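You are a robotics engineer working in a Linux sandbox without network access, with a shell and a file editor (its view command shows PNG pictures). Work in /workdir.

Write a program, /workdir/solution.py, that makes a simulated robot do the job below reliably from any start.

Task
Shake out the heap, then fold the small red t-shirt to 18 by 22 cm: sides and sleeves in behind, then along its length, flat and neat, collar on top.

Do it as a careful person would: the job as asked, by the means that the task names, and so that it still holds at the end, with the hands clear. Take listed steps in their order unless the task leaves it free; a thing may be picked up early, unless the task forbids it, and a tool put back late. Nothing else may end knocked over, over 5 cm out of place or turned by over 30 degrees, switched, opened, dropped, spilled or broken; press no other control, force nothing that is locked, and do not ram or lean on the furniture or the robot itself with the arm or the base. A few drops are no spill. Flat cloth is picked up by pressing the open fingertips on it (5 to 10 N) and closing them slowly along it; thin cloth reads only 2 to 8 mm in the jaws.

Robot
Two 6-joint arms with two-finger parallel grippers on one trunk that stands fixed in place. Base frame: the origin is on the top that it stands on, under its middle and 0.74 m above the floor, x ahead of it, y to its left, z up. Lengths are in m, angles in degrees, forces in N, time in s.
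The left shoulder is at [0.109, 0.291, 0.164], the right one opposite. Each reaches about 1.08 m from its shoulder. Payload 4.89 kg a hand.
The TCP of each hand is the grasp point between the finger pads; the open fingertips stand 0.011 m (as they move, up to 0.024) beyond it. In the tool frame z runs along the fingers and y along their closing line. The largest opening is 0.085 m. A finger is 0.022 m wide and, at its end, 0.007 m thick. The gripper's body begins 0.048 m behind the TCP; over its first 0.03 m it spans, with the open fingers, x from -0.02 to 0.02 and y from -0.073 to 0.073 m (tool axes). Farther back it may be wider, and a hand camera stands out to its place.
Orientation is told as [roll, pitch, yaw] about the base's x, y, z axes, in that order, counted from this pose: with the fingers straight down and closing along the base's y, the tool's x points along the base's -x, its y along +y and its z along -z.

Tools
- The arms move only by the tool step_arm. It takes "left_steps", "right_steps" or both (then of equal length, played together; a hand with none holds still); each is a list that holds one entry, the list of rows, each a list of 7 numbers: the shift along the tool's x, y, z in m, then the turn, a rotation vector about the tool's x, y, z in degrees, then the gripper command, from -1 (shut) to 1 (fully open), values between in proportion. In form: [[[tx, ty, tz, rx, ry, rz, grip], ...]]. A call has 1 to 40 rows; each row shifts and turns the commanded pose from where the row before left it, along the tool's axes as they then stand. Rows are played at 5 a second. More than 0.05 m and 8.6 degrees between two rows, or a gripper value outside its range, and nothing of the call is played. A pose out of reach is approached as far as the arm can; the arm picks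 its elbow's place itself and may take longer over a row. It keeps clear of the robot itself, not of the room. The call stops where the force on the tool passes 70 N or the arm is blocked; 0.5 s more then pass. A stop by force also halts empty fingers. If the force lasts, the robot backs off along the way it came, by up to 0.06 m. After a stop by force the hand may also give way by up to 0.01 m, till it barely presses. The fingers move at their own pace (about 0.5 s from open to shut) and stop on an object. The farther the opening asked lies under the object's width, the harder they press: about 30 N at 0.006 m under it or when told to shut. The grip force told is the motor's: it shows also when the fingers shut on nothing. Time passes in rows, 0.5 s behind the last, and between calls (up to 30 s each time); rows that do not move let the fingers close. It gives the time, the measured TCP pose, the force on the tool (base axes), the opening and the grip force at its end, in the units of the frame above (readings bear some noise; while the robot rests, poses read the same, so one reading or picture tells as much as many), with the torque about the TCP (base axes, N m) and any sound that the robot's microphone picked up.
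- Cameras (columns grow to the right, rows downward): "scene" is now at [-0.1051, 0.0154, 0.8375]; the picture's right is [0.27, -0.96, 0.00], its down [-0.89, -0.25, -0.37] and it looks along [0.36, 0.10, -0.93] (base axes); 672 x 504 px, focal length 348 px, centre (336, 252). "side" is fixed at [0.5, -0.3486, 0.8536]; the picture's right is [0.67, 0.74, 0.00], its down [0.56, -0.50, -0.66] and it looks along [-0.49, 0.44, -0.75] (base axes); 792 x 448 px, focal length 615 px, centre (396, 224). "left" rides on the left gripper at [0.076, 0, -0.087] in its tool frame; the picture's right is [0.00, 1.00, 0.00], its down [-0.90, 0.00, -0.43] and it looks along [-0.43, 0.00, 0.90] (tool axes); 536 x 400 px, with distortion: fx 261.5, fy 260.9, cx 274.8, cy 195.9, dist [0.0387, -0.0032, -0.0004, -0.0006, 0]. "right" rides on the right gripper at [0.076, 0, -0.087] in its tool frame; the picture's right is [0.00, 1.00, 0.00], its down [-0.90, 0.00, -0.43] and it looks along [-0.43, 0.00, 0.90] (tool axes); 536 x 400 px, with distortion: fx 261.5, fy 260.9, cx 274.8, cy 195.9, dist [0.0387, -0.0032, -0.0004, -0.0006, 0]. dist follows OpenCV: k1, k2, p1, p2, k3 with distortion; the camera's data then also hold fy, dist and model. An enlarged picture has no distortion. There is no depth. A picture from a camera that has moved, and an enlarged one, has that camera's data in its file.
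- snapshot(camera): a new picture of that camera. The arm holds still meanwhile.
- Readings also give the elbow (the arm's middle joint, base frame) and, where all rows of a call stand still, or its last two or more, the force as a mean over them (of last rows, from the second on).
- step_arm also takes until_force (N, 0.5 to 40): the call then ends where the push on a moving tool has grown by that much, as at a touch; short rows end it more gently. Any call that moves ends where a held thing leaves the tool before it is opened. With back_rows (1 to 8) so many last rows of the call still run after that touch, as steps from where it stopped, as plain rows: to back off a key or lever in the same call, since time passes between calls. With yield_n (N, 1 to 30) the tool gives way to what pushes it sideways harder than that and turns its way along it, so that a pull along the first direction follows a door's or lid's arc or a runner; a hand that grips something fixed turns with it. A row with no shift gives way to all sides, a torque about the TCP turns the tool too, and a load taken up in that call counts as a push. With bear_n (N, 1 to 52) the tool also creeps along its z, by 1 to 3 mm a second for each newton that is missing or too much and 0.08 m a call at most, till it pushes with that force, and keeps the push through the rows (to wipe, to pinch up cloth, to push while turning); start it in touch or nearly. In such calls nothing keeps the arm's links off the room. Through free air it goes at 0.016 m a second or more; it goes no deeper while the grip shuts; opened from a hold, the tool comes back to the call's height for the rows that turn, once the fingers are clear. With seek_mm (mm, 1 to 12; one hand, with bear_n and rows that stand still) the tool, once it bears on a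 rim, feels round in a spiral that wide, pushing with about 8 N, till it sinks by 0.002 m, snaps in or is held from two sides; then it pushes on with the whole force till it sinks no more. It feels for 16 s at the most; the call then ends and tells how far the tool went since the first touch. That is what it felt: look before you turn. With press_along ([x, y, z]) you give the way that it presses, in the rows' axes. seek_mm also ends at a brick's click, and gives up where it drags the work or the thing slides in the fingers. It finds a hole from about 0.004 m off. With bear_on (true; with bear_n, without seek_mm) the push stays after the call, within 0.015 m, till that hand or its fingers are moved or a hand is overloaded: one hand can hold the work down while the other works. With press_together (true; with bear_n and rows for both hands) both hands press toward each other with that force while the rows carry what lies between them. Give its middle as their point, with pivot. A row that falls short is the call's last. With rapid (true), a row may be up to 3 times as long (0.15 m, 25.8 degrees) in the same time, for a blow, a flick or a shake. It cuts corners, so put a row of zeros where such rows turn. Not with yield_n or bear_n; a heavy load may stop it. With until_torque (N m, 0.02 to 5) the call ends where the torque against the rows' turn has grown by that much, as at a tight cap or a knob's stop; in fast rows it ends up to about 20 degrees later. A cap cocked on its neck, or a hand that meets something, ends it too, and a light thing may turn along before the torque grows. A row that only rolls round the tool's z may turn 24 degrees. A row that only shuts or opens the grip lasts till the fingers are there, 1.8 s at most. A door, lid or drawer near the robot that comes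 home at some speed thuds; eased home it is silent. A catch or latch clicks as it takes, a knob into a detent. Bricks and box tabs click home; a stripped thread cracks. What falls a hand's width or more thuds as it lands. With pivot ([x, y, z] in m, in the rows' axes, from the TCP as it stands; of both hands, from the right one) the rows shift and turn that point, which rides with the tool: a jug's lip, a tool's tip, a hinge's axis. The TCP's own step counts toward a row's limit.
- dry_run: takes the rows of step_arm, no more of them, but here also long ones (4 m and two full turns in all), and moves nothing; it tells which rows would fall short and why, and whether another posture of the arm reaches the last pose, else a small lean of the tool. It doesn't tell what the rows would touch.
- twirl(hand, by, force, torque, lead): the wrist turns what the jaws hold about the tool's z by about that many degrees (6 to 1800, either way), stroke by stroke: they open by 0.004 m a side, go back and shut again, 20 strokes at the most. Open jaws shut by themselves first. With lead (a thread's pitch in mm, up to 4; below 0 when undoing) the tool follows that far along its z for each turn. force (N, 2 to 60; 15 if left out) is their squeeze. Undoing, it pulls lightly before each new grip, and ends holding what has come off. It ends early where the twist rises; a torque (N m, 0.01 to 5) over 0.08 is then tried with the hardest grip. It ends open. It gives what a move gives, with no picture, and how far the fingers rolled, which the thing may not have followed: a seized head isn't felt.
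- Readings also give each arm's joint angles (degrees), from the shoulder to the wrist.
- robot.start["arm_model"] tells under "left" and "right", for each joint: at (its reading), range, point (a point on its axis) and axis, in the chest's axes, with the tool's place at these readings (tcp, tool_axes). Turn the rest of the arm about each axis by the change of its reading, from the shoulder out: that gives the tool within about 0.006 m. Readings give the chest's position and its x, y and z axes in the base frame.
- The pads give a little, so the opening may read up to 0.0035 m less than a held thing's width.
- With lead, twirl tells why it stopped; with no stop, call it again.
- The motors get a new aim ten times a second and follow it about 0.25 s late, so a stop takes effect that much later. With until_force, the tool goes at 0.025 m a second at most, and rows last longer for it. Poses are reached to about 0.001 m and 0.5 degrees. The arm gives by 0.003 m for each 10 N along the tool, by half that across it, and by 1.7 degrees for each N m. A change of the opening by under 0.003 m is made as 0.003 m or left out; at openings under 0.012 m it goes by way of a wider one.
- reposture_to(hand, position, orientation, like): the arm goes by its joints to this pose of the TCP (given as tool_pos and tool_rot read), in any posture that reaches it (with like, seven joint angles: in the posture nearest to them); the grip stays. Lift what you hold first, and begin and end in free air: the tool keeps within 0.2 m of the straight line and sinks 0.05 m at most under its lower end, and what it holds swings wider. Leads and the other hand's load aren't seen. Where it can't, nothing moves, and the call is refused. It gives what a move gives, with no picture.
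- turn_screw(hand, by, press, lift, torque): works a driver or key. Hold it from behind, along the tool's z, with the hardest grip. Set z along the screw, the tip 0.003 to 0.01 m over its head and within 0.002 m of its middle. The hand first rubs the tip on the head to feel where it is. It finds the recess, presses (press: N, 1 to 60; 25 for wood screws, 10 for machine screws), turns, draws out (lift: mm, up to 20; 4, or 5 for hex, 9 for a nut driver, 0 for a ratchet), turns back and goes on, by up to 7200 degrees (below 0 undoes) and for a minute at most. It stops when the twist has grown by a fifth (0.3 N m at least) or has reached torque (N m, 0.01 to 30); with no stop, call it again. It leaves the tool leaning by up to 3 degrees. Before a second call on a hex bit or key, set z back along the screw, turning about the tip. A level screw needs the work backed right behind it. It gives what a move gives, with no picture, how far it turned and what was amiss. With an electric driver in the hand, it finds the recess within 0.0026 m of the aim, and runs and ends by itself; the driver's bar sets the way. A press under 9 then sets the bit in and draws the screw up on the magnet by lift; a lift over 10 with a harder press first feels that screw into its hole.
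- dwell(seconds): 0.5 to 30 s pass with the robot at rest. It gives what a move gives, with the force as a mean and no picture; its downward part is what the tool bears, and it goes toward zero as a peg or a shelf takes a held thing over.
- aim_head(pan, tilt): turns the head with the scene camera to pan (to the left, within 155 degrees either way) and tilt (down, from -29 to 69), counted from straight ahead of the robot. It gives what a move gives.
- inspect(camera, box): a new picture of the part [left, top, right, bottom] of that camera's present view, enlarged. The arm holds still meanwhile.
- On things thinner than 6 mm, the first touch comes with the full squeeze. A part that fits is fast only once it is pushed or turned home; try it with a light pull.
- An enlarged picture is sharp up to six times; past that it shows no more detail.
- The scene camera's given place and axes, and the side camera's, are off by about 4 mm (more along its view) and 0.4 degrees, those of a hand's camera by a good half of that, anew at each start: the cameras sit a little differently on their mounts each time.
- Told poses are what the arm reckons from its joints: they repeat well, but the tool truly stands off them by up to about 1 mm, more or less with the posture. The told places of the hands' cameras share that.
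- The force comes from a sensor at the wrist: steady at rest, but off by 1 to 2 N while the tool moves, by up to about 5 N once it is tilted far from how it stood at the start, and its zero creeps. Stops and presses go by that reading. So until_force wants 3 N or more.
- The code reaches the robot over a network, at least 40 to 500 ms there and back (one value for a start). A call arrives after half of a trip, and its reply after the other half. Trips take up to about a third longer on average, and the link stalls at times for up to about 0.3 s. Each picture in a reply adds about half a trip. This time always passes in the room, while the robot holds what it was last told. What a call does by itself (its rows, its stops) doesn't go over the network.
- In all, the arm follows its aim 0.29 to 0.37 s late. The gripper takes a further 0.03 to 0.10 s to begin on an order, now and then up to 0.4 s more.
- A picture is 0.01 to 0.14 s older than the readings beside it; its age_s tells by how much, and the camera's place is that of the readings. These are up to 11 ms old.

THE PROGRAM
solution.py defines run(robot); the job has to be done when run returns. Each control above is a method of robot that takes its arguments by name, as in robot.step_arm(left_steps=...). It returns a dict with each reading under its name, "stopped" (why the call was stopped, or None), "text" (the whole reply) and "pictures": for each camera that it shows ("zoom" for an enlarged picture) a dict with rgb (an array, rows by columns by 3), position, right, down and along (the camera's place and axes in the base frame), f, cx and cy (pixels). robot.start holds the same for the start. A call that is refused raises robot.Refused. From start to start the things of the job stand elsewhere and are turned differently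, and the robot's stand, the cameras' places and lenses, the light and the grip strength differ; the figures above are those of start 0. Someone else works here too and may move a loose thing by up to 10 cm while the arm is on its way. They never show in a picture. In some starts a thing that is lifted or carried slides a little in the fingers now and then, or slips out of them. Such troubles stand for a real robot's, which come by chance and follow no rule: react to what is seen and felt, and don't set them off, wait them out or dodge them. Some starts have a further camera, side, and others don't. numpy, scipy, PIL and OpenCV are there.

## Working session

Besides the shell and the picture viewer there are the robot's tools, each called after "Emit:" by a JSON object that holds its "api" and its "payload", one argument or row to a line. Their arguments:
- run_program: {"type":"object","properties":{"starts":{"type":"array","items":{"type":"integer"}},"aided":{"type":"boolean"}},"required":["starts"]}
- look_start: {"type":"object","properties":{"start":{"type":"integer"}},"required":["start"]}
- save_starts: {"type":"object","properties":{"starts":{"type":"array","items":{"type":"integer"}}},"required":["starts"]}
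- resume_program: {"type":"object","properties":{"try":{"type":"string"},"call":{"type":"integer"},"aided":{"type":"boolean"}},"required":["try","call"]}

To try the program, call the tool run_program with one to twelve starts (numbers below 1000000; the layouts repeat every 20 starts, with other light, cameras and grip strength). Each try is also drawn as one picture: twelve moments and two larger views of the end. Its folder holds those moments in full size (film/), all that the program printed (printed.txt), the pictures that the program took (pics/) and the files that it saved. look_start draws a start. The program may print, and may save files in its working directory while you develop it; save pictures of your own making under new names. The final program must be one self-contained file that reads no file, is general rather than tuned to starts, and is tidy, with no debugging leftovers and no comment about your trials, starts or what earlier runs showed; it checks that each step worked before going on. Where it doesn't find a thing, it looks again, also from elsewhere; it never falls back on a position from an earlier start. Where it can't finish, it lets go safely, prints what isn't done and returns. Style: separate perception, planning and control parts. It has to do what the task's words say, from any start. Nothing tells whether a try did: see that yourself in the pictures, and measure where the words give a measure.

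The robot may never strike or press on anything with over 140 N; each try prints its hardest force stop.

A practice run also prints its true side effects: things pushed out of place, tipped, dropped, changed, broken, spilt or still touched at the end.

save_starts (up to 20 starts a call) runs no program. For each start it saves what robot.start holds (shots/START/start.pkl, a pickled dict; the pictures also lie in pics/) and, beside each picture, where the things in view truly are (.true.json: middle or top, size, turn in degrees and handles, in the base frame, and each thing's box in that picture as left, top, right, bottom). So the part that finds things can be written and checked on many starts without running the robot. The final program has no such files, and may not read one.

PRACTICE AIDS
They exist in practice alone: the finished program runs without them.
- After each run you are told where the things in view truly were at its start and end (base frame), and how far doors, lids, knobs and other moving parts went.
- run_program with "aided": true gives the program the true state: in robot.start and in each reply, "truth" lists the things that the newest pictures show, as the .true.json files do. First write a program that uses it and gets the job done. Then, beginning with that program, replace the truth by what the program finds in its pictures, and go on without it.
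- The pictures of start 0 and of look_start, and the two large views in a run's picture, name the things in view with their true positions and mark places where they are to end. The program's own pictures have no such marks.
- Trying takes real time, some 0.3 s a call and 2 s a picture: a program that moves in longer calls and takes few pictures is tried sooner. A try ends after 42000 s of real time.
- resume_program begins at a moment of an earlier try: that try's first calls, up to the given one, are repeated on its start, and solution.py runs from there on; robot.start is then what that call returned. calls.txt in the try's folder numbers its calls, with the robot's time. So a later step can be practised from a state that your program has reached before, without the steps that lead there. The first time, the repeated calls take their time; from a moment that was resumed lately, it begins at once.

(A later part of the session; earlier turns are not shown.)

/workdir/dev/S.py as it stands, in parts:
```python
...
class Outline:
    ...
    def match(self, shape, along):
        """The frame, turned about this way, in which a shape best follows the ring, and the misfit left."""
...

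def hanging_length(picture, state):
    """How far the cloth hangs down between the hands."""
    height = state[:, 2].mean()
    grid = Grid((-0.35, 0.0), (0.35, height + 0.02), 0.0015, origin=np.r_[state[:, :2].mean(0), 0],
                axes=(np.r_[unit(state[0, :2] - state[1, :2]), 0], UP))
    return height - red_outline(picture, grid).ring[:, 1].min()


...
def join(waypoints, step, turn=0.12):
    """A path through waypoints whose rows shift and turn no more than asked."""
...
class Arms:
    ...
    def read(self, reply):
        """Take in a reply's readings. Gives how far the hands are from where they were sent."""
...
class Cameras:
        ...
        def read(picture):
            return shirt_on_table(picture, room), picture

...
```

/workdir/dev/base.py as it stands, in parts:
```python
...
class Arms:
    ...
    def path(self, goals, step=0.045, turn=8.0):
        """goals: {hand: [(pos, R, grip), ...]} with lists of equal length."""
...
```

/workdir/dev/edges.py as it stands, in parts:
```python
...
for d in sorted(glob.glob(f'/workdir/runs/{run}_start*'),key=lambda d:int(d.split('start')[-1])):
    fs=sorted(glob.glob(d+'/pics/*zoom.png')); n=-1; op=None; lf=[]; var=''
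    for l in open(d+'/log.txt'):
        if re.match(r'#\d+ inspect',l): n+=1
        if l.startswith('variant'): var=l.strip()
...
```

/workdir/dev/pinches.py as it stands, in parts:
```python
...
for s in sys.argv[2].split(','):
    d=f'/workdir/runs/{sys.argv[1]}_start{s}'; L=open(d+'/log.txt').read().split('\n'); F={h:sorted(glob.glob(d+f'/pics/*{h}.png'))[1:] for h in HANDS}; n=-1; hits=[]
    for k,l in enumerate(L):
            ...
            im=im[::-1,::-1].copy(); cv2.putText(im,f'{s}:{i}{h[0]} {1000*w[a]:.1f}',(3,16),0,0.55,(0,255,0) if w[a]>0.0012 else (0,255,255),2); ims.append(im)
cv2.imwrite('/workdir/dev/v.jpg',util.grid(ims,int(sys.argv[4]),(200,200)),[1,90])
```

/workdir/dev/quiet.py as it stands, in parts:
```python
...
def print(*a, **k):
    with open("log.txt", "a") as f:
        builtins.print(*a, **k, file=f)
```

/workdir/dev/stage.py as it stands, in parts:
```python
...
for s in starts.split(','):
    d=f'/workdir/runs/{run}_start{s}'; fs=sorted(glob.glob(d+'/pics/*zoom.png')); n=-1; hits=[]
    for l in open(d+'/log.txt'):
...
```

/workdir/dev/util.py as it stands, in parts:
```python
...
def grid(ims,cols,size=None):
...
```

View /workdir/dev/v1.jpg

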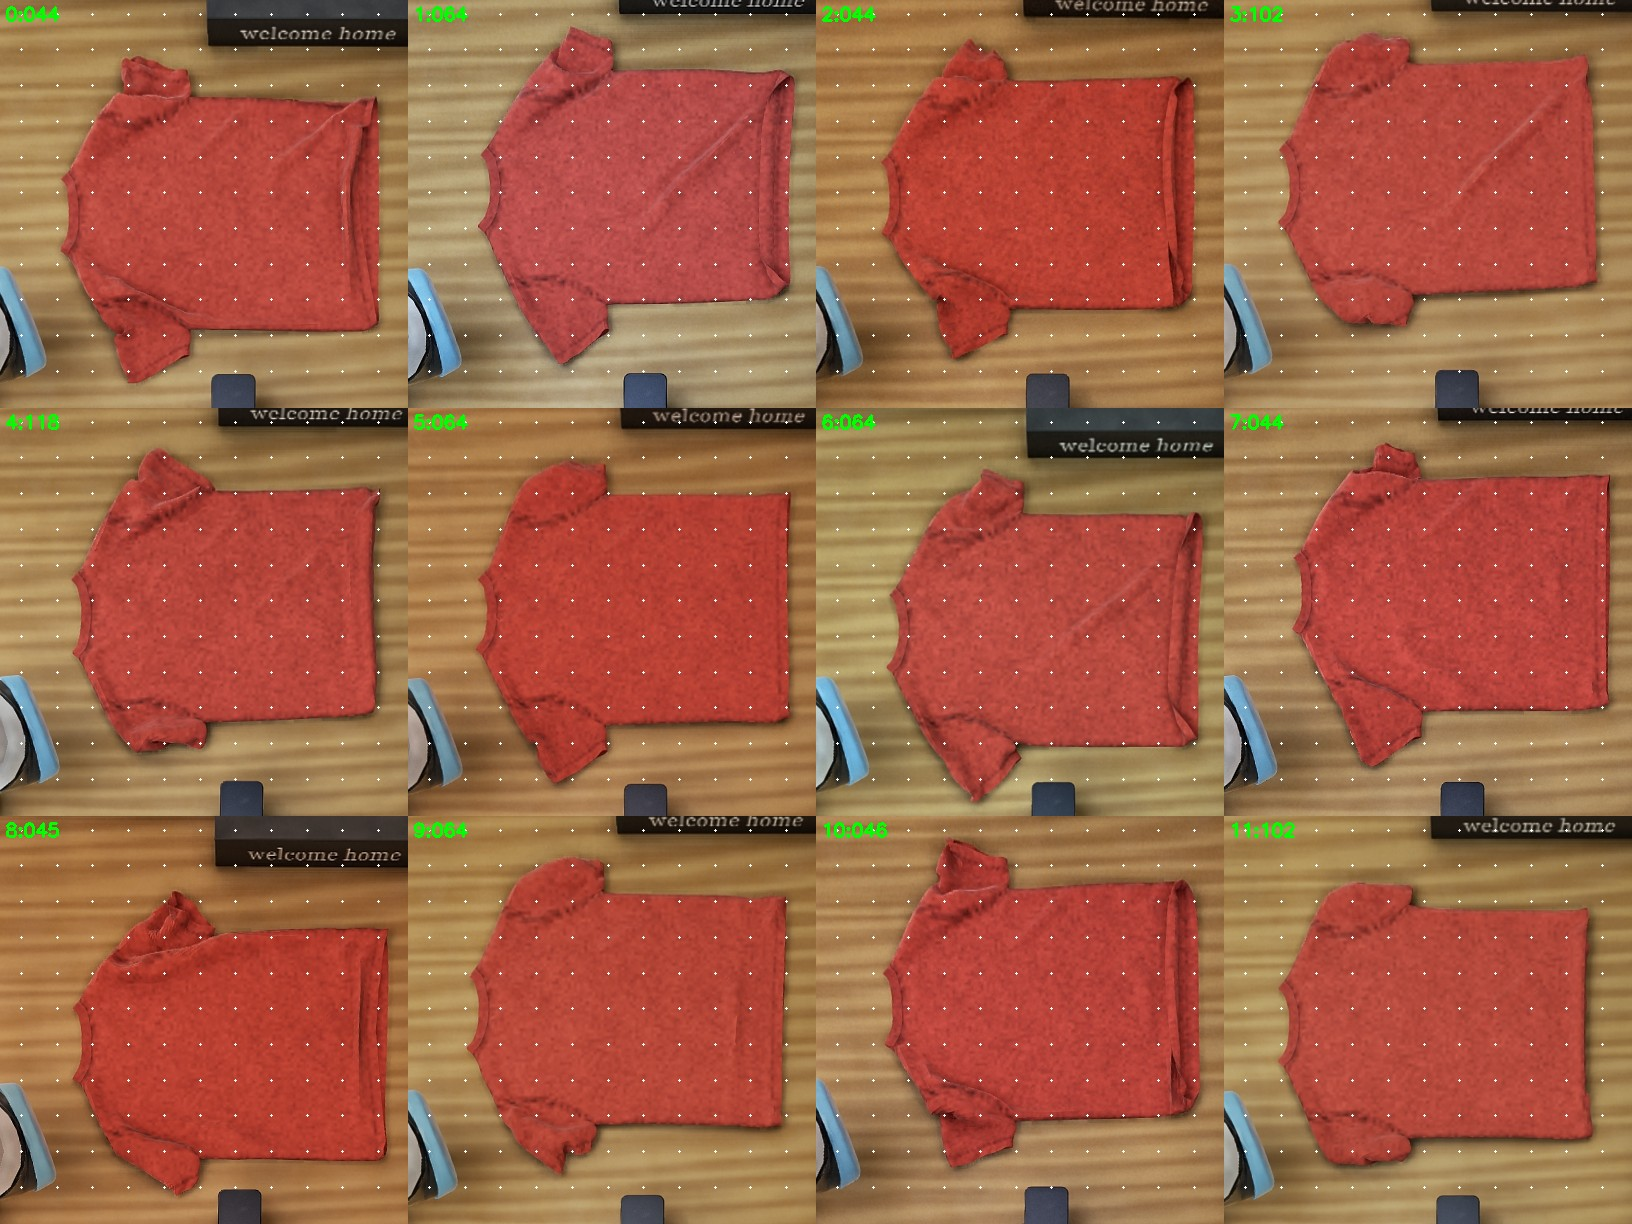

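View /workdir/dev/v2.jpg

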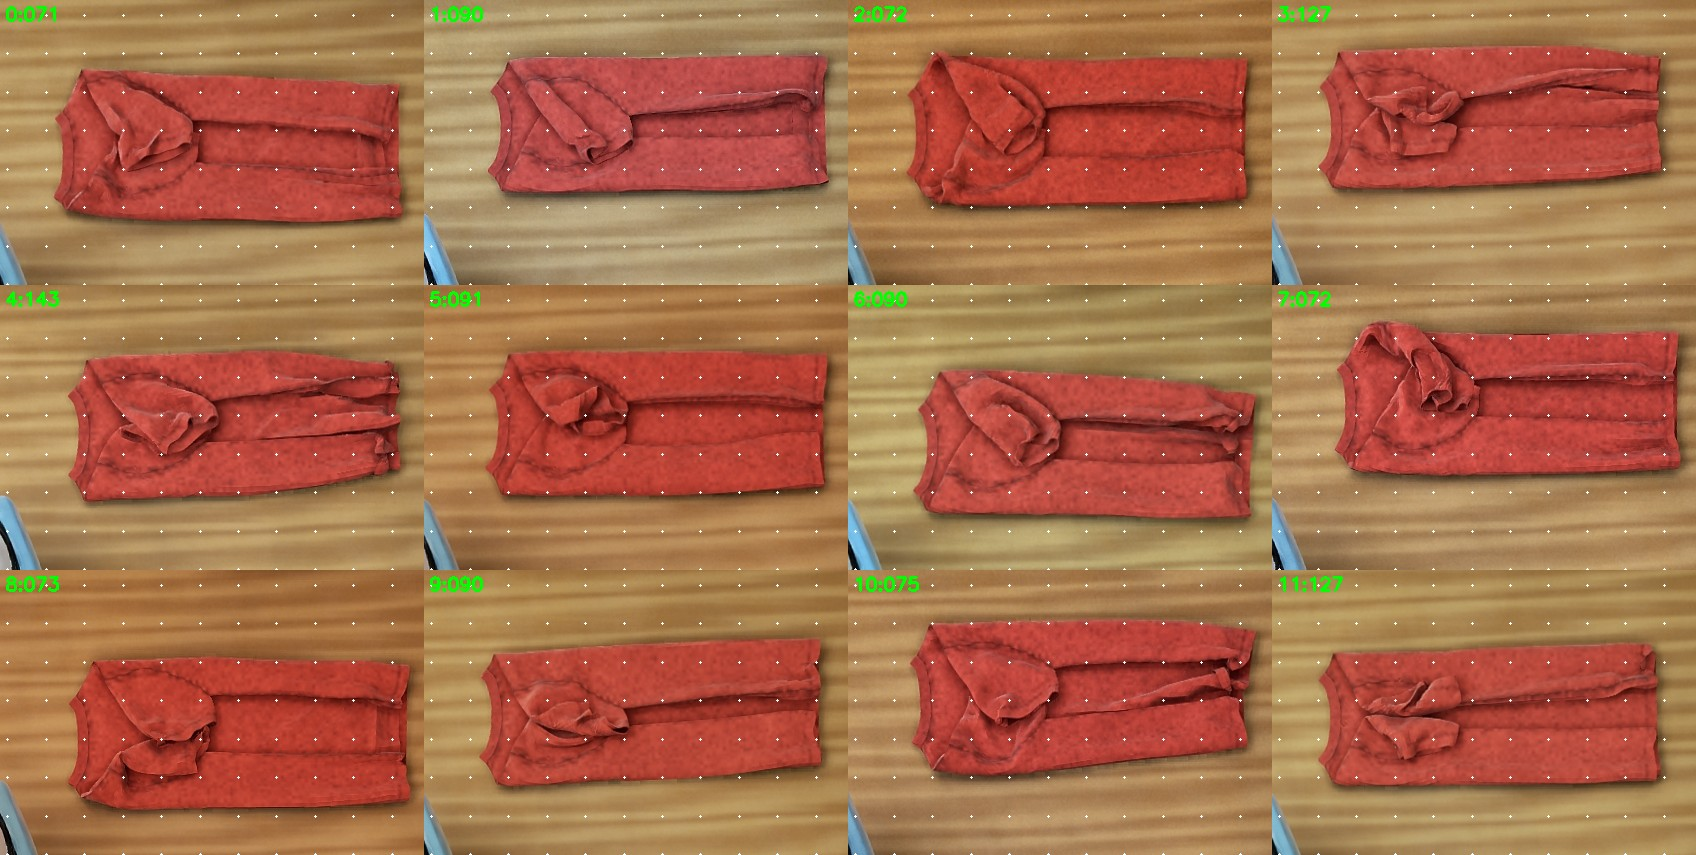

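```bash
cd /workdir; cat > dev/hang.py <<'E'
import sys,glob,re; sys.path.insert(0,'/workdir/dev')
from util import *
run,starts,idx=sys.argv[1:4]; ims=[]
for s in starts.split(','):
    d=f'/workdir/runs/{run}_start{s}'; fs=sorted(glob.glob(d+'/pics/*zoom.png')); n=-1; hits=[]
    for l in open(d+'/log.txt'):
        if re.match(r'#\d+ inspect',l): n+=1
        if l.startswith('hanging_length'): hits.append((n,l.split('cpu')[0][15:]))
    n,l=hits[int(idx)]; im=cv2.imread(fs[n]); cv2.putText(im,f'{s} '+re.sub(r'np.float64|[(),]','',l),(5,25),0,0.7,(0,255,0),2); ims.append(im)
cv2.imwrite('/workdir/dev/v.jpg',grid(ims,4,(420,400)),[1,88])
E
python3 dev/hang.py 013 0,1,2,3,4,5,6,7,8,9,10,11 -1; cat dev/mock1.py
```

```text
import sys, pickle, json, copy, runpy, numpy as np, cv2
from scipy.spatial.transform import Rotation as Rot
sys.path.insert(0,'/workdir/dev')
import kin, util
RD=np.diag([-1.,1,-1]); H=('left','right')
half=[(0.154,0),(0.15,0.28),(0.165,0.255),(0.215,0.31),(0.135,0.388),(0.055,0.43),(0.03,0.418),(0,0.416)]
poly=np.array(half+[(-a,b) for a,b in half[::-1]])
G=np.stack(np.meshgrid(np.arange(-.23,.23,.002),np.arange(0,.44,.002)),-1).reshape(-1,2)
G=G[[cv2.pointPolygonTest(poly.astype(np.float32),(float(a),float(b)),False)>=0 for a,b in G]]
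KEY=np.array([(0.15,0),(-0.15,0),(0.225,0.32),(-0.225,0.32),(0,0.41)])
G=np.vstack([KEY,G])
import os; FACE=int(os.environ.get('FACE',0))
class Mock:
    class Refused(Exception): pass
    def __init__(s,i,noise=0):
        s.start=pickle.load(open(f'/workdir/shots/{i}/start.pkl','rb'))
        s.start['truth']=json.load(open(f'/workdir/shots/{i}/pics/000_scene.true.json'))['things']
        s.st={k:v for k,v in s.start.items() if k not in('pictures','arm_model')}
        s.P={h:(np.array(s.st[h+'_tool_pos']),Rot.from_euler('xyz',s.st[h+'_tool_rot'],degrees=True).as_matrix()@RD) for h in H}
        s.pts=None; s.face=FACE; s.lays=0; s.held=None; s.high=False; s.rng=np.random.default_rng(i); s.noise=noise
        s.scene=s.start['pictures']['scene']; s.st['stopped']=None
    def tips(s): return np.array([s.P[h][0]+0.0247*s.P[h][1][:,2] for h in H])
    def reply(s):
        r=copy.deepcopy(s.st); r['pictures']={}; return r
    def aim_head(s,pan,tilt): return s.reply()
    def dwell(s,seconds): s.st['clock']+=seconds; return s.reply()
    def cloth(s):
        if s.held is not None and s.high:
            t=s.tips(); u=(t[0]-t[1])/np.linalg.norm(t[0]-t[1]); m=t.mean(0)
            d=np.abs(G[:,1]-0.29) if s.lays==0 else G[:,1]
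            p=m+G[:,:1]*u-d[:,None]*[0,0,1]; p[:,0]+=np.minimum(p[:,2],0); p[:,2]=np.maximum(p[:,2],0.003); return p
        if s.pts is not None: return np.c_[s.pts,np.full(len(s.pts),0.003)]
    def render(s,cam):
        cam=dict(cam); c=s.cloth(); h,w=cam['rgb'].shape[:2]
        if c is None:
            g=np.stack(np.meshgrid(np.arange(0,.5,.002),np.arange(-.2,.3,.002)),-1).reshape(-1,2); g=np.c_[g,np.full(len(g),.003)]
            uv=util.project(s.scene,g).astype(int); p=s.scene['rgb'][uv[:,1].clip(0,503),uv[:,0].clip(0,671)].astype(float)
            c=g[(p[:,1]<0.5*p[:,0])&(p[:,1]-p[:,2]<0.27*(p[:,0]-p[:,2]))]
        im=np.zeros((h,w,3),np.uint8); im[:]=(170,135,85); m=np.zeros((h,w),np.uint8)
        c=c[(c-cam['position'])@cam['along']>0.03]
        uv=util.project(cam,c).astype(int); k=(uv[:,0]>=0)&(uv[:,0]<w)&(uv[:,1]>=0)&(uv[:,1]<h); m[uv[k,1],uv[k,0]]=1
        m=cv2.morphologyEx(m,cv2.MORPH_CLOSE,np.ones((7,7),np.uint8)); im[m>0]=(180,55,50)
        if s.pts is not None and s.lays>=2 and (s.lays+s.face)%2:
            q=np.abs(G[:,1]-(0.422-0.06*np.maximum(1-(G[:,0]/0.062)**2,0)**0.75))<0.002; q&=np.abs(G[:,0])<0.06
            for a,b in util.project(cam,s.cloth()[q]).astype(int): cv2.circle(im,(int(a),int(b)),1,(130,40,35),-1)
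        cam['rgb']=im; return cam
    def truth(s):
        if s.pts is None: return s.st['truth']
        return [dict(name='shirt',own_corners=np.c_[s.pts[:4],np.zeros(4)].round(3).tolist(),neck=[*s.pts[4].round(3),0])]
    def snapshot(s,camera):
        cam=dict(s.start['pictures'][camera])
        if camera in H:
            p,R=s.P[camera]; cam.update(position=p+R@[.076,0,-.087],right=R@[0,1,0],down=R@[-.9026,0,-.4305],along=R@[-.4305,0,.9026])
        if camera!='scene' or s.pts is not None: cam=s.render(cam)
        return dict(stopped=None,text='',truth=s.truth(),pictures={camera:cam})
    def inspect(s,camera,box):
        json.dumps(box); cam=dict(s.scene); l,t,r,b=box; k=min(672/(r-l),504/(b-t))
        cam.update(f=cam['f']*k,cx=(cam['cx']-l)*k,cy=(cam['cy']-t)*k)
        return dict(stopped=None,text='',truth=s.truth(),pictures={'zoom':s.render(cam)})
    def step_arm(s,left_steps=None,right_steps=None,rapid=False,until_force=None,bear_n=None,**kw):
        st={h:x[0] for h,x in (('left',left_steps),('right',right_steps)) if x}
        assert len({len(x) for x in st.values()})==1
        n=len(next(iter(st.values()))); assert 1<=n<=40
        P=s.P; k=3 if rapid else 1; w=[1,1,0,0]; s.st['stopped']=None
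        for i in range(n):
            for h,x in st.items():
                r=x[i]; json.dumps(r)
                assert np.linalg.norm(r[:3])<=0.05*k and np.linalg.norm(r[3:6])<=8.6*k and -1<=r[6]<=1,(h,i,r)
                p,R=P[h]; P[h]=(p+R@r[:3],R@Rot.from_rotvec(r[3:6],degrees=True).as_matrix()); s.st[h+'_grip_width']=(r[6]+1)/2*0.085
            t=s.tips(); shut=s.st['left_grip_width']<0.001
            if shut and s.held is None and t[:,2].max()<0.03: s.held=t; s.high=False
            if s.held is not None:
                if shut: s.high|=t[:,2].min()>0.35
                else: s.drop(t)
            if s.held is not None:
                for h in H: s.st[h+'_grip_width']=0.0035
            C={h:kin.posture(h,*P[h]) for h in P}
            if any(c is None for c in C.values()): print('!! unreachable',i,{h:P[h][0] for h in P}); continue
            e=[kin.extent(c[0]) for c in C.values()]
            w=[min(w[0],*[kin.selfgap(c[0])[0] for c in C.values()]),min(w[1],kin.pairgap(C['left'][0],C['right'][0])[0]),max(w[2],e[0][0],e[1][0]),min(w[3],e[1][1])]
            if until_force and (t[:,2].min()<0.003 or (s.high and s.held is not None and np.linalg.norm(t[0]-t[1])>(0.45 if s.lays==0 else 0.27))):
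                s.st['stopped']='the force on the tool changed by as much as was asked'; n=i+1; break
        if w[0]<0.035 or w[1]<0.015 or w[3]<-0.585: print('!! tight',np.round(w,3),{h:P[h][0].round(3) for h in P})
        for h,(p,R) in P.items():
            s.st[h+'_tool_pos']=p.round(4).tolist(); s.st[h+'_tool_rot']=Rot.from_matrix(R@RD).as_euler('xyz',degrees=True).round(1).tolist()
        s.st['clock']=round(s.st['clock']+n*0.2+0.8,1)
        return s.reply()
    def drop(s,t):
        a,b=s.held[:,:2],t[:,:2]; s.held=None
        if s.high:
            u=(b[0]-b[1])/np.linalg.norm(b[0]-b[1]); m=b.mean(0)+s.noise*s.rng.normal(size=2)*0.008
            th=s.noise*s.rng.normal()*0.04; u=u*np.cos(th)+np.array([-u[1],u[0]])*np.sin(th)
            v=np.array([-u[1],u[0]])
            if s.lays==0: s.pts=m+G[:,:1]*u+np.abs(G[:,1:]-0.29)*v*(-np.sign(v[0]))
            else: s.pts=m+G[:,:1]*u+(G[:,1:]-0.01)*v*np.sign(v[1])
            s.lays+=1
        elif s.pts is not None and np.linalg.norm(b-a,axis=1).min()>0.06:
            a=a+0.015*(b-a)/np.linalg.norm(b-a,axis=1)[:,None]; m=(a+b)/2; u=(m[0]-m[1])/np.linalg.norm(m[0]-m[1]); nrm=np.array([-u[1],u[0]]); nrm*=np.sign(nrm@(a-b).mean(0))
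            d=(s.pts-m[0])@nrm; s.pts=s.pts-2*np.maximum(d,0)[:,None]*nrm
        s.high=False
if __name__=='__main__':
    for i in map(int,sys.argv[1:]):
        m=Mock(i,1); runpy.run_path('/workdir/solution.py')['run'](m); print('== mock',i,'clock',m.st['clock'])
```

View /workdir/dev/v.jpg

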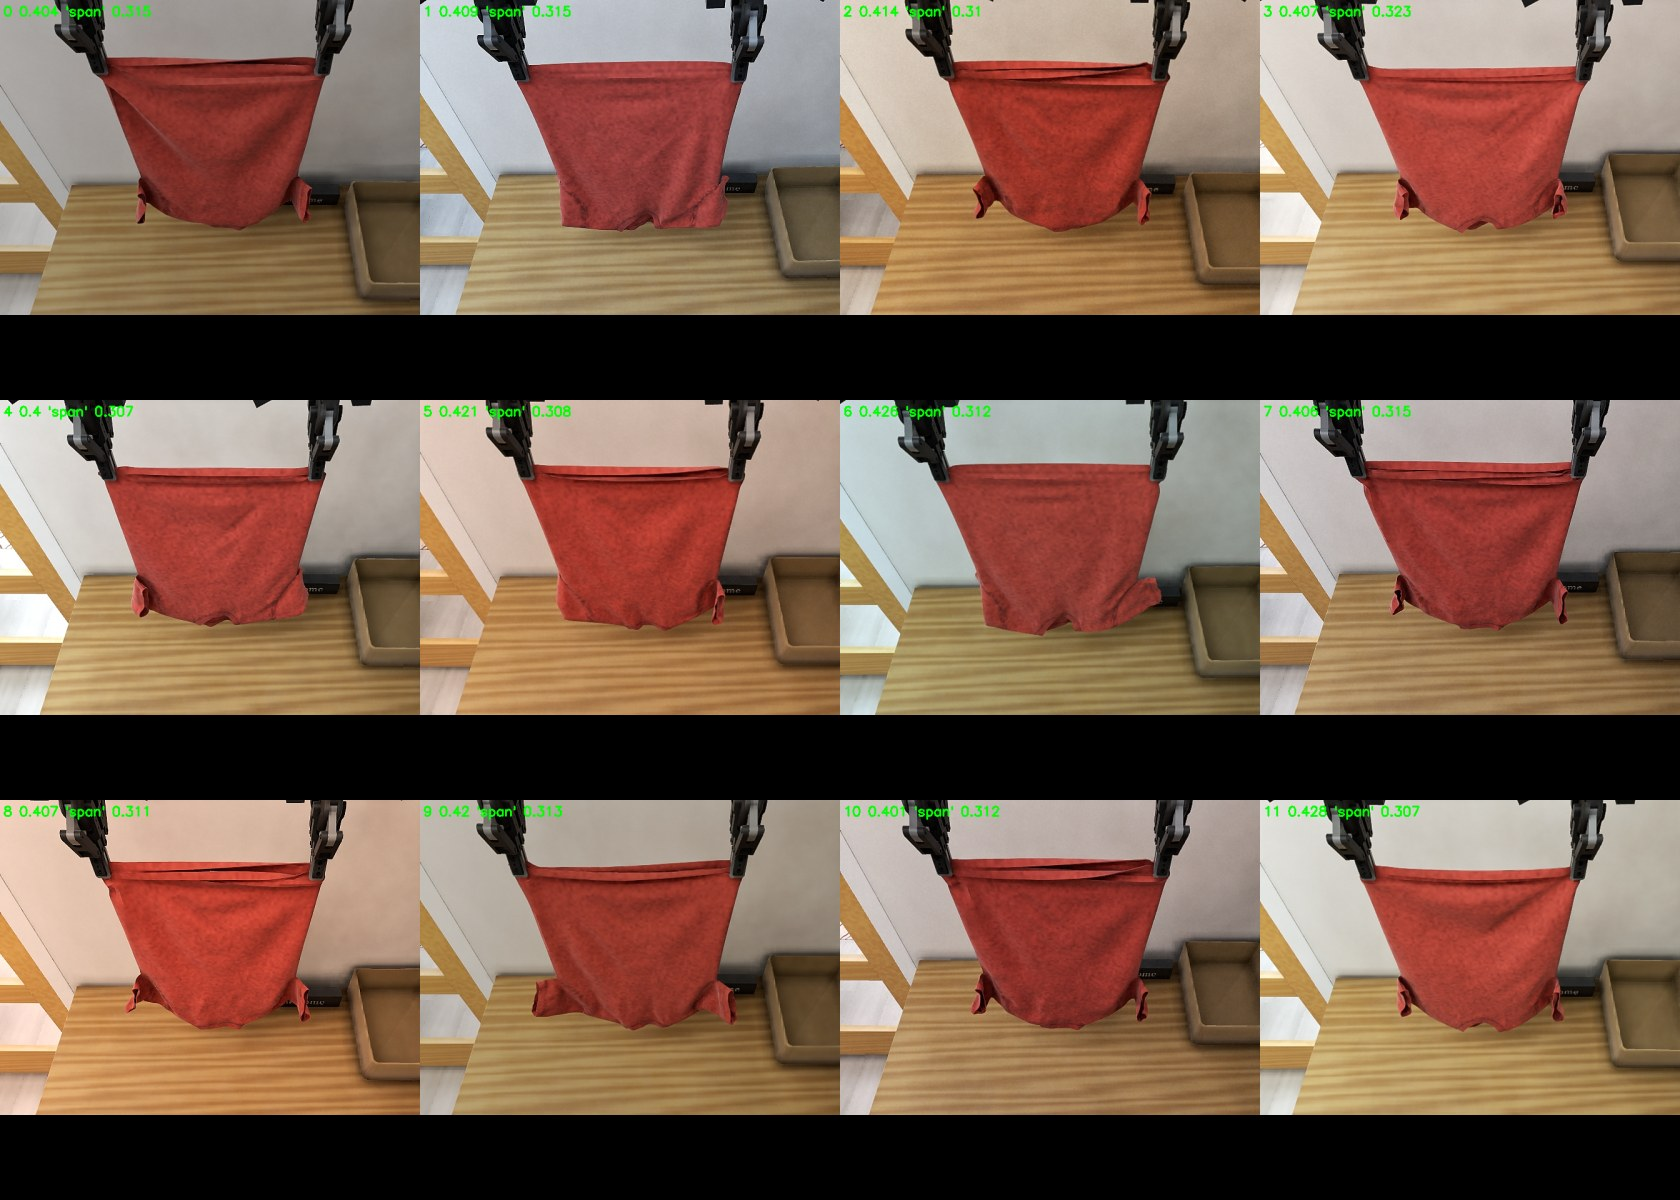

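```bash
cd /workdir; cat > dev/sleeves.py <<'E'
import sys,glob,re,ast
for d in sorted(glob.glob(f'/workdir/runs/{sys.argv[1]}_start*'),key=lambda d:int(d.split('start')[-1])):
    L=open(d+'/log.txt').read().split('\n'); k0=max(i for i,l in enumerate(L) if l.startswith('shirt '))
    print('==',d.split('start')[-1],[l for l in L if l.startswith('variant')], L[k0][L[k0].index('len'):])
    for k in range(k0,len(L)):
        l=L[k]
        if "'bear_n'" in l and l.startswith('#'): w=[round(1000*float(L[k+a].split(' w ')[1].split()[0]),1) for a in (1,2)]
        if l.startswith('look_for'): print('   w',w,l[9:])
E
python3 dev/sleeves.py 013
```

```text
== 0 ['variant 0 (0.4, 0.007, 0.04, 0, 0.03, (0, 0))'] len 0.442 area 0.1455 [[0.345, 0.235], [0.355, -0.217]]
   w [3.3, 2.2] misfit 0.0041 moved [-0.004  0.008] turn -1.7 edges [87, 91, 88, 88, 89] [157, 155, 158, 157, 214] along [-0.004 -0.001  0.435  0.442]
   w [2.2, 3.3] misfit 0.0030 moved [-0.002 -0.011] turn 1.2 edges [83, 89, 90, 90, 91] [88, 93, 96, 96, 98] along [-0.007 -0.002  0.436  0.442]
   w [2.2, 3.7] misfit 0.0082 moved [ 0.006 -0.003] turn -0.0 edges [89, 96, 100] [87, 102, 103] along [0.002 0.004 0.223 0.223]
== 1 ['variant 1 (0.55, 0.007, 0.04, 0, 0.03, (1, 0))'] len 0.434 area 0.1430 [[0.323, 0.243], [0.301, -0.225]]
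   w [4.3, 2.7] misfit 0.0036 moved [-0.003  0.001] turn -0.4 edges [88, 91, 89, 89, 90] [155, 158, 160, 203, 193] along [-0.004 -0.003  0.423  0.434]
   w [3.9, 4.3] misfit 0.0049 moved [-0.002 -0.001] turn 0.3 edges [80, 85, 84, 84, 85] [88, 88, 88, 88, 89] along [-0.005 -0.002  0.424  0.434]
   w [2.3, 2.0] misfit 0.0080 moved [-0.009 -0.004] turn 5.7 edges [82, 90, 91] [89, 90, 97] along [0.005 0.008 0.22  0.221]
== 2 ['variant 2 (0.55, 0.01, 0.04, 0, 0.03, (1, 1))'] len 0.434 area 0.1393 [[0.338, 0.226], [0.311, -0.218]]
   w [7.2, 2.4] misfit 0.0020 moved [-0.003  0.006] turn -0.7 edges [87, 91, 92, 93, 92] [159, 159, 157, 160, 200] along [-0.004 -0.003  0.427  0.435]
   w [2.4, 2.4] misfit 0.0035 moved [-0.004 -0.008] turn 0.2 edges [91, 94, 94, 95, 97] [93, 95, 92, 92, 95] along [-0.005 -0.002  0.427  0.436]
   w [2.0, 2.8] misfit 0.0093 moved [ 0.003 -0.001] turn -1.7 edges [96, 109, 105] [93, 108, 107] along [0.003 0.005 0.221 0.222]
== 3 ['variant 3 (0.4, 0.01, 0.04, 25, 0.03, (1, 0))'] len 0.440 area 0.1418 [[0.347, 0.195], [0.313, -0.206]]
   w [4.4, 2.8] misfit 0.0029 moved [-0.001  0.004] turn -0.7 edges [88, 90, 89, 90, 89] [155, 154, 157, 191, 197] along [-0.003 -0.002  0.428  0.439]
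   w [7.2, 6.8] misfit 0.0052 moved [-0.001  0.003] turn -0.5 edges [78, 83, 85, 87, 88] [78, 91, 91, 93, 92] along [-0.007 -0.004  0.428  0.437]
   w [0.0, 3.2] misfit 0.0043 moved [ 0.01  -0.001] turn 0.3 edges [85, 87, 88, 89, 89] [89, 96, 94, 92, 92] along [-0.     0.001  0.425  0.435]
   w [3.2, 3.6] misfit 0.0056 moved [-0.    -0.001] turn -0.3 edges [87, 90, 90] [90, 96, 95] along [0.008 0.009 0.227 0.228]
== 4 ['variant 4 (0.65, 0.007, 0.04, 25, 0.03, (1, 1))'] len 0.423 area 0.1368 [[0.341, 0.192], [0.295, -0.228]]
   w [3.6, 3.3] misfit 0.0072 moved [-0.006 -0.004] turn 1.3 edges [74, 84, 90, 91, 90] [148, 150, 154, 200, 187] along [-0.013 -0.007  0.415  0.426]
   w [2.6, 5.3] misfit 0.0045 moved [-0.001  0.01 ] turn -2.7 edges [67, 80, 88, 90, 92] [79, 90, 96, 94, 92] along [-0.009 -0.007  0.413  0.421]
   w [1.7, 3.3] misfit 0.0089 moved [-0.01  -0.008] turn 7.1 edges [85, 90, 93] [94, 102, 101] along [-0.001  0.001  0.221  0.223]
== 5 ['variant 5 (0.4, 0.005, 0.04, 0, 0.045, (1, 1))'] len 0.436 area 0.1434 [[0.334, 0.236], [0.326, -0.207]]
   w [8.0, 2.5] misfit 0.0031 moved [-0.003  0.008] turn -1.1 edges [86, 87, 91, 90, 90] [156, 157, 158, 198, 202] along [-0.004 -0.002  0.426  0.437]
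   w [2.7, 2.7] misfit 0.0017 moved [-0.004 -0.008] turn 0.4 edges [84, 88, 91, 92, 91] [90, 92, 94, 94, 96] along [-0.006 -0.001  0.427  0.437]
   w [2.5, 3.2] misfit 0.0078 moved [0.01  0.004] turn -2.5 edges [88, 99, 99] [91, 103, 108] along [0.002 0.004 0.227 0.228]
== 6 ['variant 6 (0.55, 0.005, 0.04, 0, 0.045, (1, 0))'] len 0.435 area 0.1426 [[0.315, 0.237], [0.298, -0.224]]
   w [2.8, 2.4] misfit 0.0044 moved [-0.003 -0.   ] turn -0.1 edges [86, 88, 89, 88, 87] [153, 155, 155, 203, 193] along [-0.004 -0.002  0.424  0.434]
   w [2.4, 3.2] misfit 0.0038 moved [-0.003  0.009] turn -2.4 edges [81, 84, 84, 87, 90] [81, 90, 94, 95, 96] along [-0.004 -0.002  0.424  0.432]
   w [0.8, 3.6] misfit 0.0075 moved [ 0.003 -0.001] turn 0.3 edges [88, 93, 93] [93, 99, 102] along [0.003 0.005 0.225 0.225]
== 7 ['variant 7 (0.4, 0.007, 0.055, 0, 0.015, (1, 0))'] len 0.440 area 0.1440 [[0.331, 0.241], [0.32, -0.206]]
   w [2.7, 2.4] misfit 0.0029 moved [-0.004  0.004] turn -0.8 edges [88, 89, 90, 91, 90] [161, 159, 157, 153, 198] along [-0.004 -0.001  0.432  0.441]
   w [2.7, 2.7] misfit 0.0028 moved [-0.003 -0.009] turn 0.8 edges [85, 89, 90, 92, 91] [93, 90, 90, 89, 94] along [-0.006 -0.001  0.432  0.441]
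   w [1.5, 2.7] misfit 0.0093 moved [ 0.006 -0.004] turn -1.5 edges [90, 95, 100] [91, 100, 100] along [0.008 0.009 0.22  0.221]
== 8 ['variant 8 (0.55, 0.007, 0.055, 25, 0.015, (0, 0))'] len 0.438 area 0.1389 [[0.293, 0.211], [0.298, -0.212]]
   w [3.1, 3.1] misfit 0.0044 moved [-0.003  0.005] turn -0.6 edges [83, 88, 89, 91, 92] [156, 155, 154, 170, 187] along [-0.005 -0.002  0.427  0.436]
   w [2.8, 2.5] misfit 0.0041 moved [-0.003 -0.01 ] turn 0.6 edges [87, 92, 93, 94, 97] [95, 97, 98, 102, 97] along [-0.006 -0.001  0.428  0.436]
   w [3.1, 0.8] misfit 0.0067 moved [ 0.007 -0.   ] turn -1.8 edges [90, 96, 99] [96, 100, 106] along [0.002 0.007 0.226 0.227]
== 9 ['variant 9 (0.65, 0.007, 0.03, 0, 0.03, (0, 0))'] len 0.441 area 0.1447 [[0.316, 0.224], [0.318, -0.212]]
   w [3.0, 2.3] misfit 0.0022 moved [-0.004  0.01 ] turn -1.2 edges [87, 91, 94, 92, 91] [157, 160, 161, 201, 210] along [-0.003 -0.002  0.43   0.441]
   w [3.0, 2.7] misfit 0.0047 moved [-0.003 -0.012] turn 4.2 edges [81, 85, 88, 88, 87] [84, 88, 87, 88, 84] along [-0.005 -0.001  0.431  0.442]
   w [2.3, 3.4] misfit 0.0081 moved [ 0.003 -0.002] turn -0.0 edges [83, 86, 91] [85, 88, 92] along [0.005 0.009 0.22  0.221]
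== 10 ['variant 10 (0.4, 0.005, 0.03, 25, 0.045, (1, 0.5))'] len 0.438 area 0.1451 [[0.35, 0.224], [0.34, -0.234]]
   w [3.6, 3.3] misfit 0.0101 moved [-0.006 -0.012] turn 2.6 edges [65, 79, 87, 95, 95] [146, 149, 151, 197, 230] along [-0.008 -0.005  0.43   0.441]
   w [8.9, 2.6] misfit 0.0046 moved [0.001 0.02 ] turn -4.1 edges [70, 78, 86, 94, 102] [88, 97, 99, 98, 97] along [-0.009 -0.001  0.429  0.436]
   w [3.3, 0.7] misfit 0.0088 moved [ 0.005 -0.012] turn 3.8 edges [80, 100, 90] [101, 107, 108] along [-0.003  0.002  0.232  0.233]
== 11 ['variant 11 (0.55, 0.007, 0.04, 0, 0.015, (1, 0.5))'] len 0.430 area 0.1389 [[0.355, 0.194], [0.326, -0.196]]
   w [4.1, 2.4] misfit 0.0044 moved [-0.006  0.008] turn -0.5 edges [89, 91, 90, 89, 90] [154, 154, 155, 189, 197] along [-0.008 -0.006  0.424  0.433]
   w [3.2, 2.4] misfit 0.0039 moved [-0.002 -0.011] turn 1.5 edges [87, 89, 87, 85, 85] [91, 90, 90, 87, 86] along [-0.008 -0.004  0.425  0.434]
   w [2.0, 2.4] misfit 0.0066 moved [0.007 0.002] turn -1.5 edges [88, 91, 90] [92, 91, 93] along [0.002 0.005 0.218 0.219]
```

```bash
cd /workdir; cat > dev/pz.py <<'E'
import sys,glob,re,ast
for d in sorted(glob.glob(f'/workdir/runs/{sys.argv[1]}_start*'),key=lambda d:int(d.split('start')[-1])):
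    L=open(d+'/log.txt').read().split('\n'); out=[]
    g=lambda t:(ast.literal_eval(re.findall(r'\[.*?\]',t)[0])[2],ast.literal_eval(re.findall(r'\[.*?\]',t)[2])[2],float(t.split(' w ')[1].split()[0]))
    for k,l in enumerate(L):
        if "'bear_n'" in l and l.startswith('#'):
            j=max(j for j in range(k) if L[j].startswith('      l '))
            out.append(' '.join('z%4.1f>%4.1f F%2.0f>%2.0f w%.1f,'%(1000*g(L[j+a])[0]-24.7,1000*g(L[k+1+a])[0]-24.7,g(L[j+a])[1],g(L[k+1+a])[1],1000*g(L[k+1+a])[2]) for a in (0,1)))
    print('%2s'%d.split('start')[-1],' | '.join(out[-int(sys.argv[2]):]))
E
python3 dev/pz.py 013 3; grep -n "bear_n" -B8 -A14 runs/013_start10/log.txt | tail -26 | cut -c1-220
```

```text
 0 z 2.9> 1.2 F 0>10 w3.3, z 2.2> 3.3 F 2> 6 w2.2, | z 0.5> 1.4 F 3> 6 w2.2, z 1.1> 1.7 F 2> 5 w3.3, | z 1.7> 2.6 F 1> 6 w2.2, z 2.5> 4.0 F 2> 6 w3.7,
 1 z 0.8> 1.3 F 1> 5 w4.3, z 2.4> 2.9 F 3> 6 w2.7, | z 1.7> 3.0 F 3> 6 w3.9, z 1.1> 1.5 F 2> 5 w4.3, | z 2.8> 4.0 F 3> 6 w2.3, z 2.6> 4.0 F 2> 5 w2.0,
 2 z 1.6> 2.0 F 1> 6 w7.2, z 1.9> 2.5 F 2> 9 w2.4, | z 1.8> 2.2 F 2> 5 w2.4, z 1.3> 1.9 F 2> 6 w2.4, | z 2.2> 3.3 F 1> 6 w2.0, z 3.0> 3.3 F 2> 5 w2.8,
 3 z 2.5> 3.3 F 3> 6 w7.2, z 2.1> 1.8 F 0> 6 w6.8, | z 2.1> 3.1 F 3> 6 w0.0, z 2.3> 3.6 F 2> 5 w3.2, | z 2.4> 3.8 F 3> 6 w3.2, z 2.6> 3.5 F 2> 7 w3.6,
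 4 z 1.3> 1.2 F 1> 6 w3.6, z 2.8> 3.2 F 3> 6 w3.3, | z 1.3> 1.6 F 1> 7 w2.6, z 1.9> 2.7 F 2> 6 w5.3, | z 2.0> 3.3 F 3> 6 w1.7, z 2.3> 4.0 F 3> 5 w3.3,
 5 z 0.8> 1.0 F 1> 6 w8.0, z 2.0> 2.2 F 2> 6 w2.5, | z 2.1> 2.8 F 2> 6 w2.7, z 1.6> 1.6 F-0> 5 w2.7, | z 1.4> 2.8 F 3> 6 w2.5, z 2.1> 3.7 F 2> 7 w3.2,
 6 z 3.0> 1.8 F 0> 6 w2.8, z 3.3> 3.6 F 3> 6 w2.4, | z 3.7> 4.0 F 3> 6 w2.4, z 2.7> 3.5 F 3> 5 w3.2, | z 2.1> 3.4 F 2> 6 w0.8, z 3.0> 4.1 F 3> 6 w3.6,
 7 z 1.2> 1.7 F 2> 6 w2.7, z 1.1> 2.0 F 2> 6 w2.4, | z 3.3> 3.9 F 2> 5 w2.7, z 1.3> 1.8 F 1> 4 w2.7, | z 2.4> 3.2 F 2> 6 w1.5, z 2.1> 3.3 F 2> 5 w2.7,
 8 z 3.0> 3.2 F 2> 6 w3.1, z 2.5> 3.3 F 2> 5 w3.1, | z 1.9> 2.7 F 3> 6 w2.8, z 1.1> 1.7 F 2> 6 w2.5, | z 1.5> 2.2 F 1> 6 w3.1, z 2.3> 3.4 F 2> 6 w0.8,
 9 z 1.8> 1.9 F 0> 6 w3.0, z 1.3> 1.9 F 3> 8 w2.3, | z 2.7> 3.4 F 2> 6 w3.0, z 1.1> 1.8 F 2> 5 w2.7, | z 2.5> 3.8 F 3> 6 w2.3, z 2.8> 4.2 F 2> 5 w3.4,
10 z 1.7> 1.6 F 1> 6 w3.6, z 2.4> 3.0 F 2> 5 w3.3, | z 1.0> 2.0 F 3> 6 w8.9, z 0.1> 0.7 F 1> 6 w2.6, | z 1.1> 2.1 F 1> 6 w3.3, z 2.5> 3.4 F 2> 5 w0.7,
11 z 1.3> 1.6 F 1> 6 w4.1, z 1.9> 2.1 F 3> 6 w2.4, | z 1.8> 2.5 F 3> 7 w3.2, z 1.4> 2.6 F 2> 5 w2.4, | z 3.6> 3.1 F 1> 6 w2.0, z 2.8> 4.2 F 3> 5 w2.4,
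160-      l [0.4492, 0.4105, 0.2442] [0.0, -0.3, -85.8] F [0.4, -0.9, 0.9] w 0.0271 0.1
161-      r [0.4501, -0.3003, 0.245] [-0.3, 0.1, -85.8] F [0.0, -0.1, 0.1] w 0.0277 0.1
--
170-#59 snapshot  {'camera': 'right'} real 3 clock None 
171-cloth_shift ([-0.008, -0.009], 0.964) cpu 0.0
172-#60 step_arm 3 {} real 18 clock 156.8 
173-      l [0.2819, 0.2013, 0.0506] [-0.2, -4.7, 0.4] F [-0.4, -1.5, 0.4] w 0.0403 0.0
174-      r [0.4225, 0.1918, 0.05] [-0.1, 5.3, 0.6] F [0.0, 0.3, 0.1] w 0.0403 0.0
175-#61 step_arm 6 {'until_force': 4} real 90 clock 159.2 stopped in row 6 (right hand): the force on the tool changed by as much as was asked; the commanded pose now lies on the row's line, as far along as the tool got
176-      l [0.2816, 0.2019, 0.0258] [-0.1, -4.6, 0.3] F [0.6, -1.0, 1.1] w 0.0403 0.2
177-      r [0.4214, 0.1921, 0.0272] [-0.2, 5.2, 0.5] F [0.0, 0.0, 1.8] w 0.0409 0.3
178:#62 step_arm 6 {'bear_n': 6} real 480 clock 167.3 
179-      l [0.2819, 0.2019, 0.0268] [-0.1, -4.8, 0.4] F [0.7, 0.2, 6.3] w 0.0033 9.0
180-      r [0.4219, 0.1917, 0.0281] [0.0, 5.4, 0.5] F [-0.3, -1.0, 5.0] w 0.0007 1.4
181-#63 step_arm 20 {} real 157 clock 172.4 
182-      l [0.2814, -0.1567, 0.0448] [-3.8, -9.9, 0.3] F [0.2, 0.0, 0.7] w 0.0023 7.6
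183-      r [0.4241, -0.1485, 0.0443] [2.9, 7.8, 0.2] F [0.0, 0.3, -0.5] w 0.0 0.1
184-#64 step_arm 2 {} real 44 clock 174.2 
185-      l [0.2814, -0.1565, 0.0447] [-3.8, -9.9, 0.3] F [0.1, -0.3, 0.2] w 0.0165 0.1
186-      r [0.424, -0.1484, 0.0443] [2.9, 7.7, 0.2] F [0.1, 0.7, -0.4] w 0.0158 0.0
187-#65 step_arm 5 {} real 59 clock 176.3 
188-      l [0.2808, -0.2204, 0.0447] [1.3, -10.5, 0.5] F [0.9, -0.5, 0.9] w 0.0314 0.0
189-      r [0.4253, -0.2069, 0.0444] [-1.2, 9.6, 0.2] F [0.1, 0.4, -0.2] w 0.0314 0.1
190-#66 step_arm 21 {} real 61 clock 181.6 
191-      l [0.4487, 0.4108, 0.2454] [0.0, 0.0, 0.3] F [0.8, -0.7, 0.5] w 0.0314 0.1
192-      r [0.4499, -0.2997, 0.2438] [-0.1, 0.2, 0.3] F [0.0, -0.5, 0.1] w 0.0314 0.0
```

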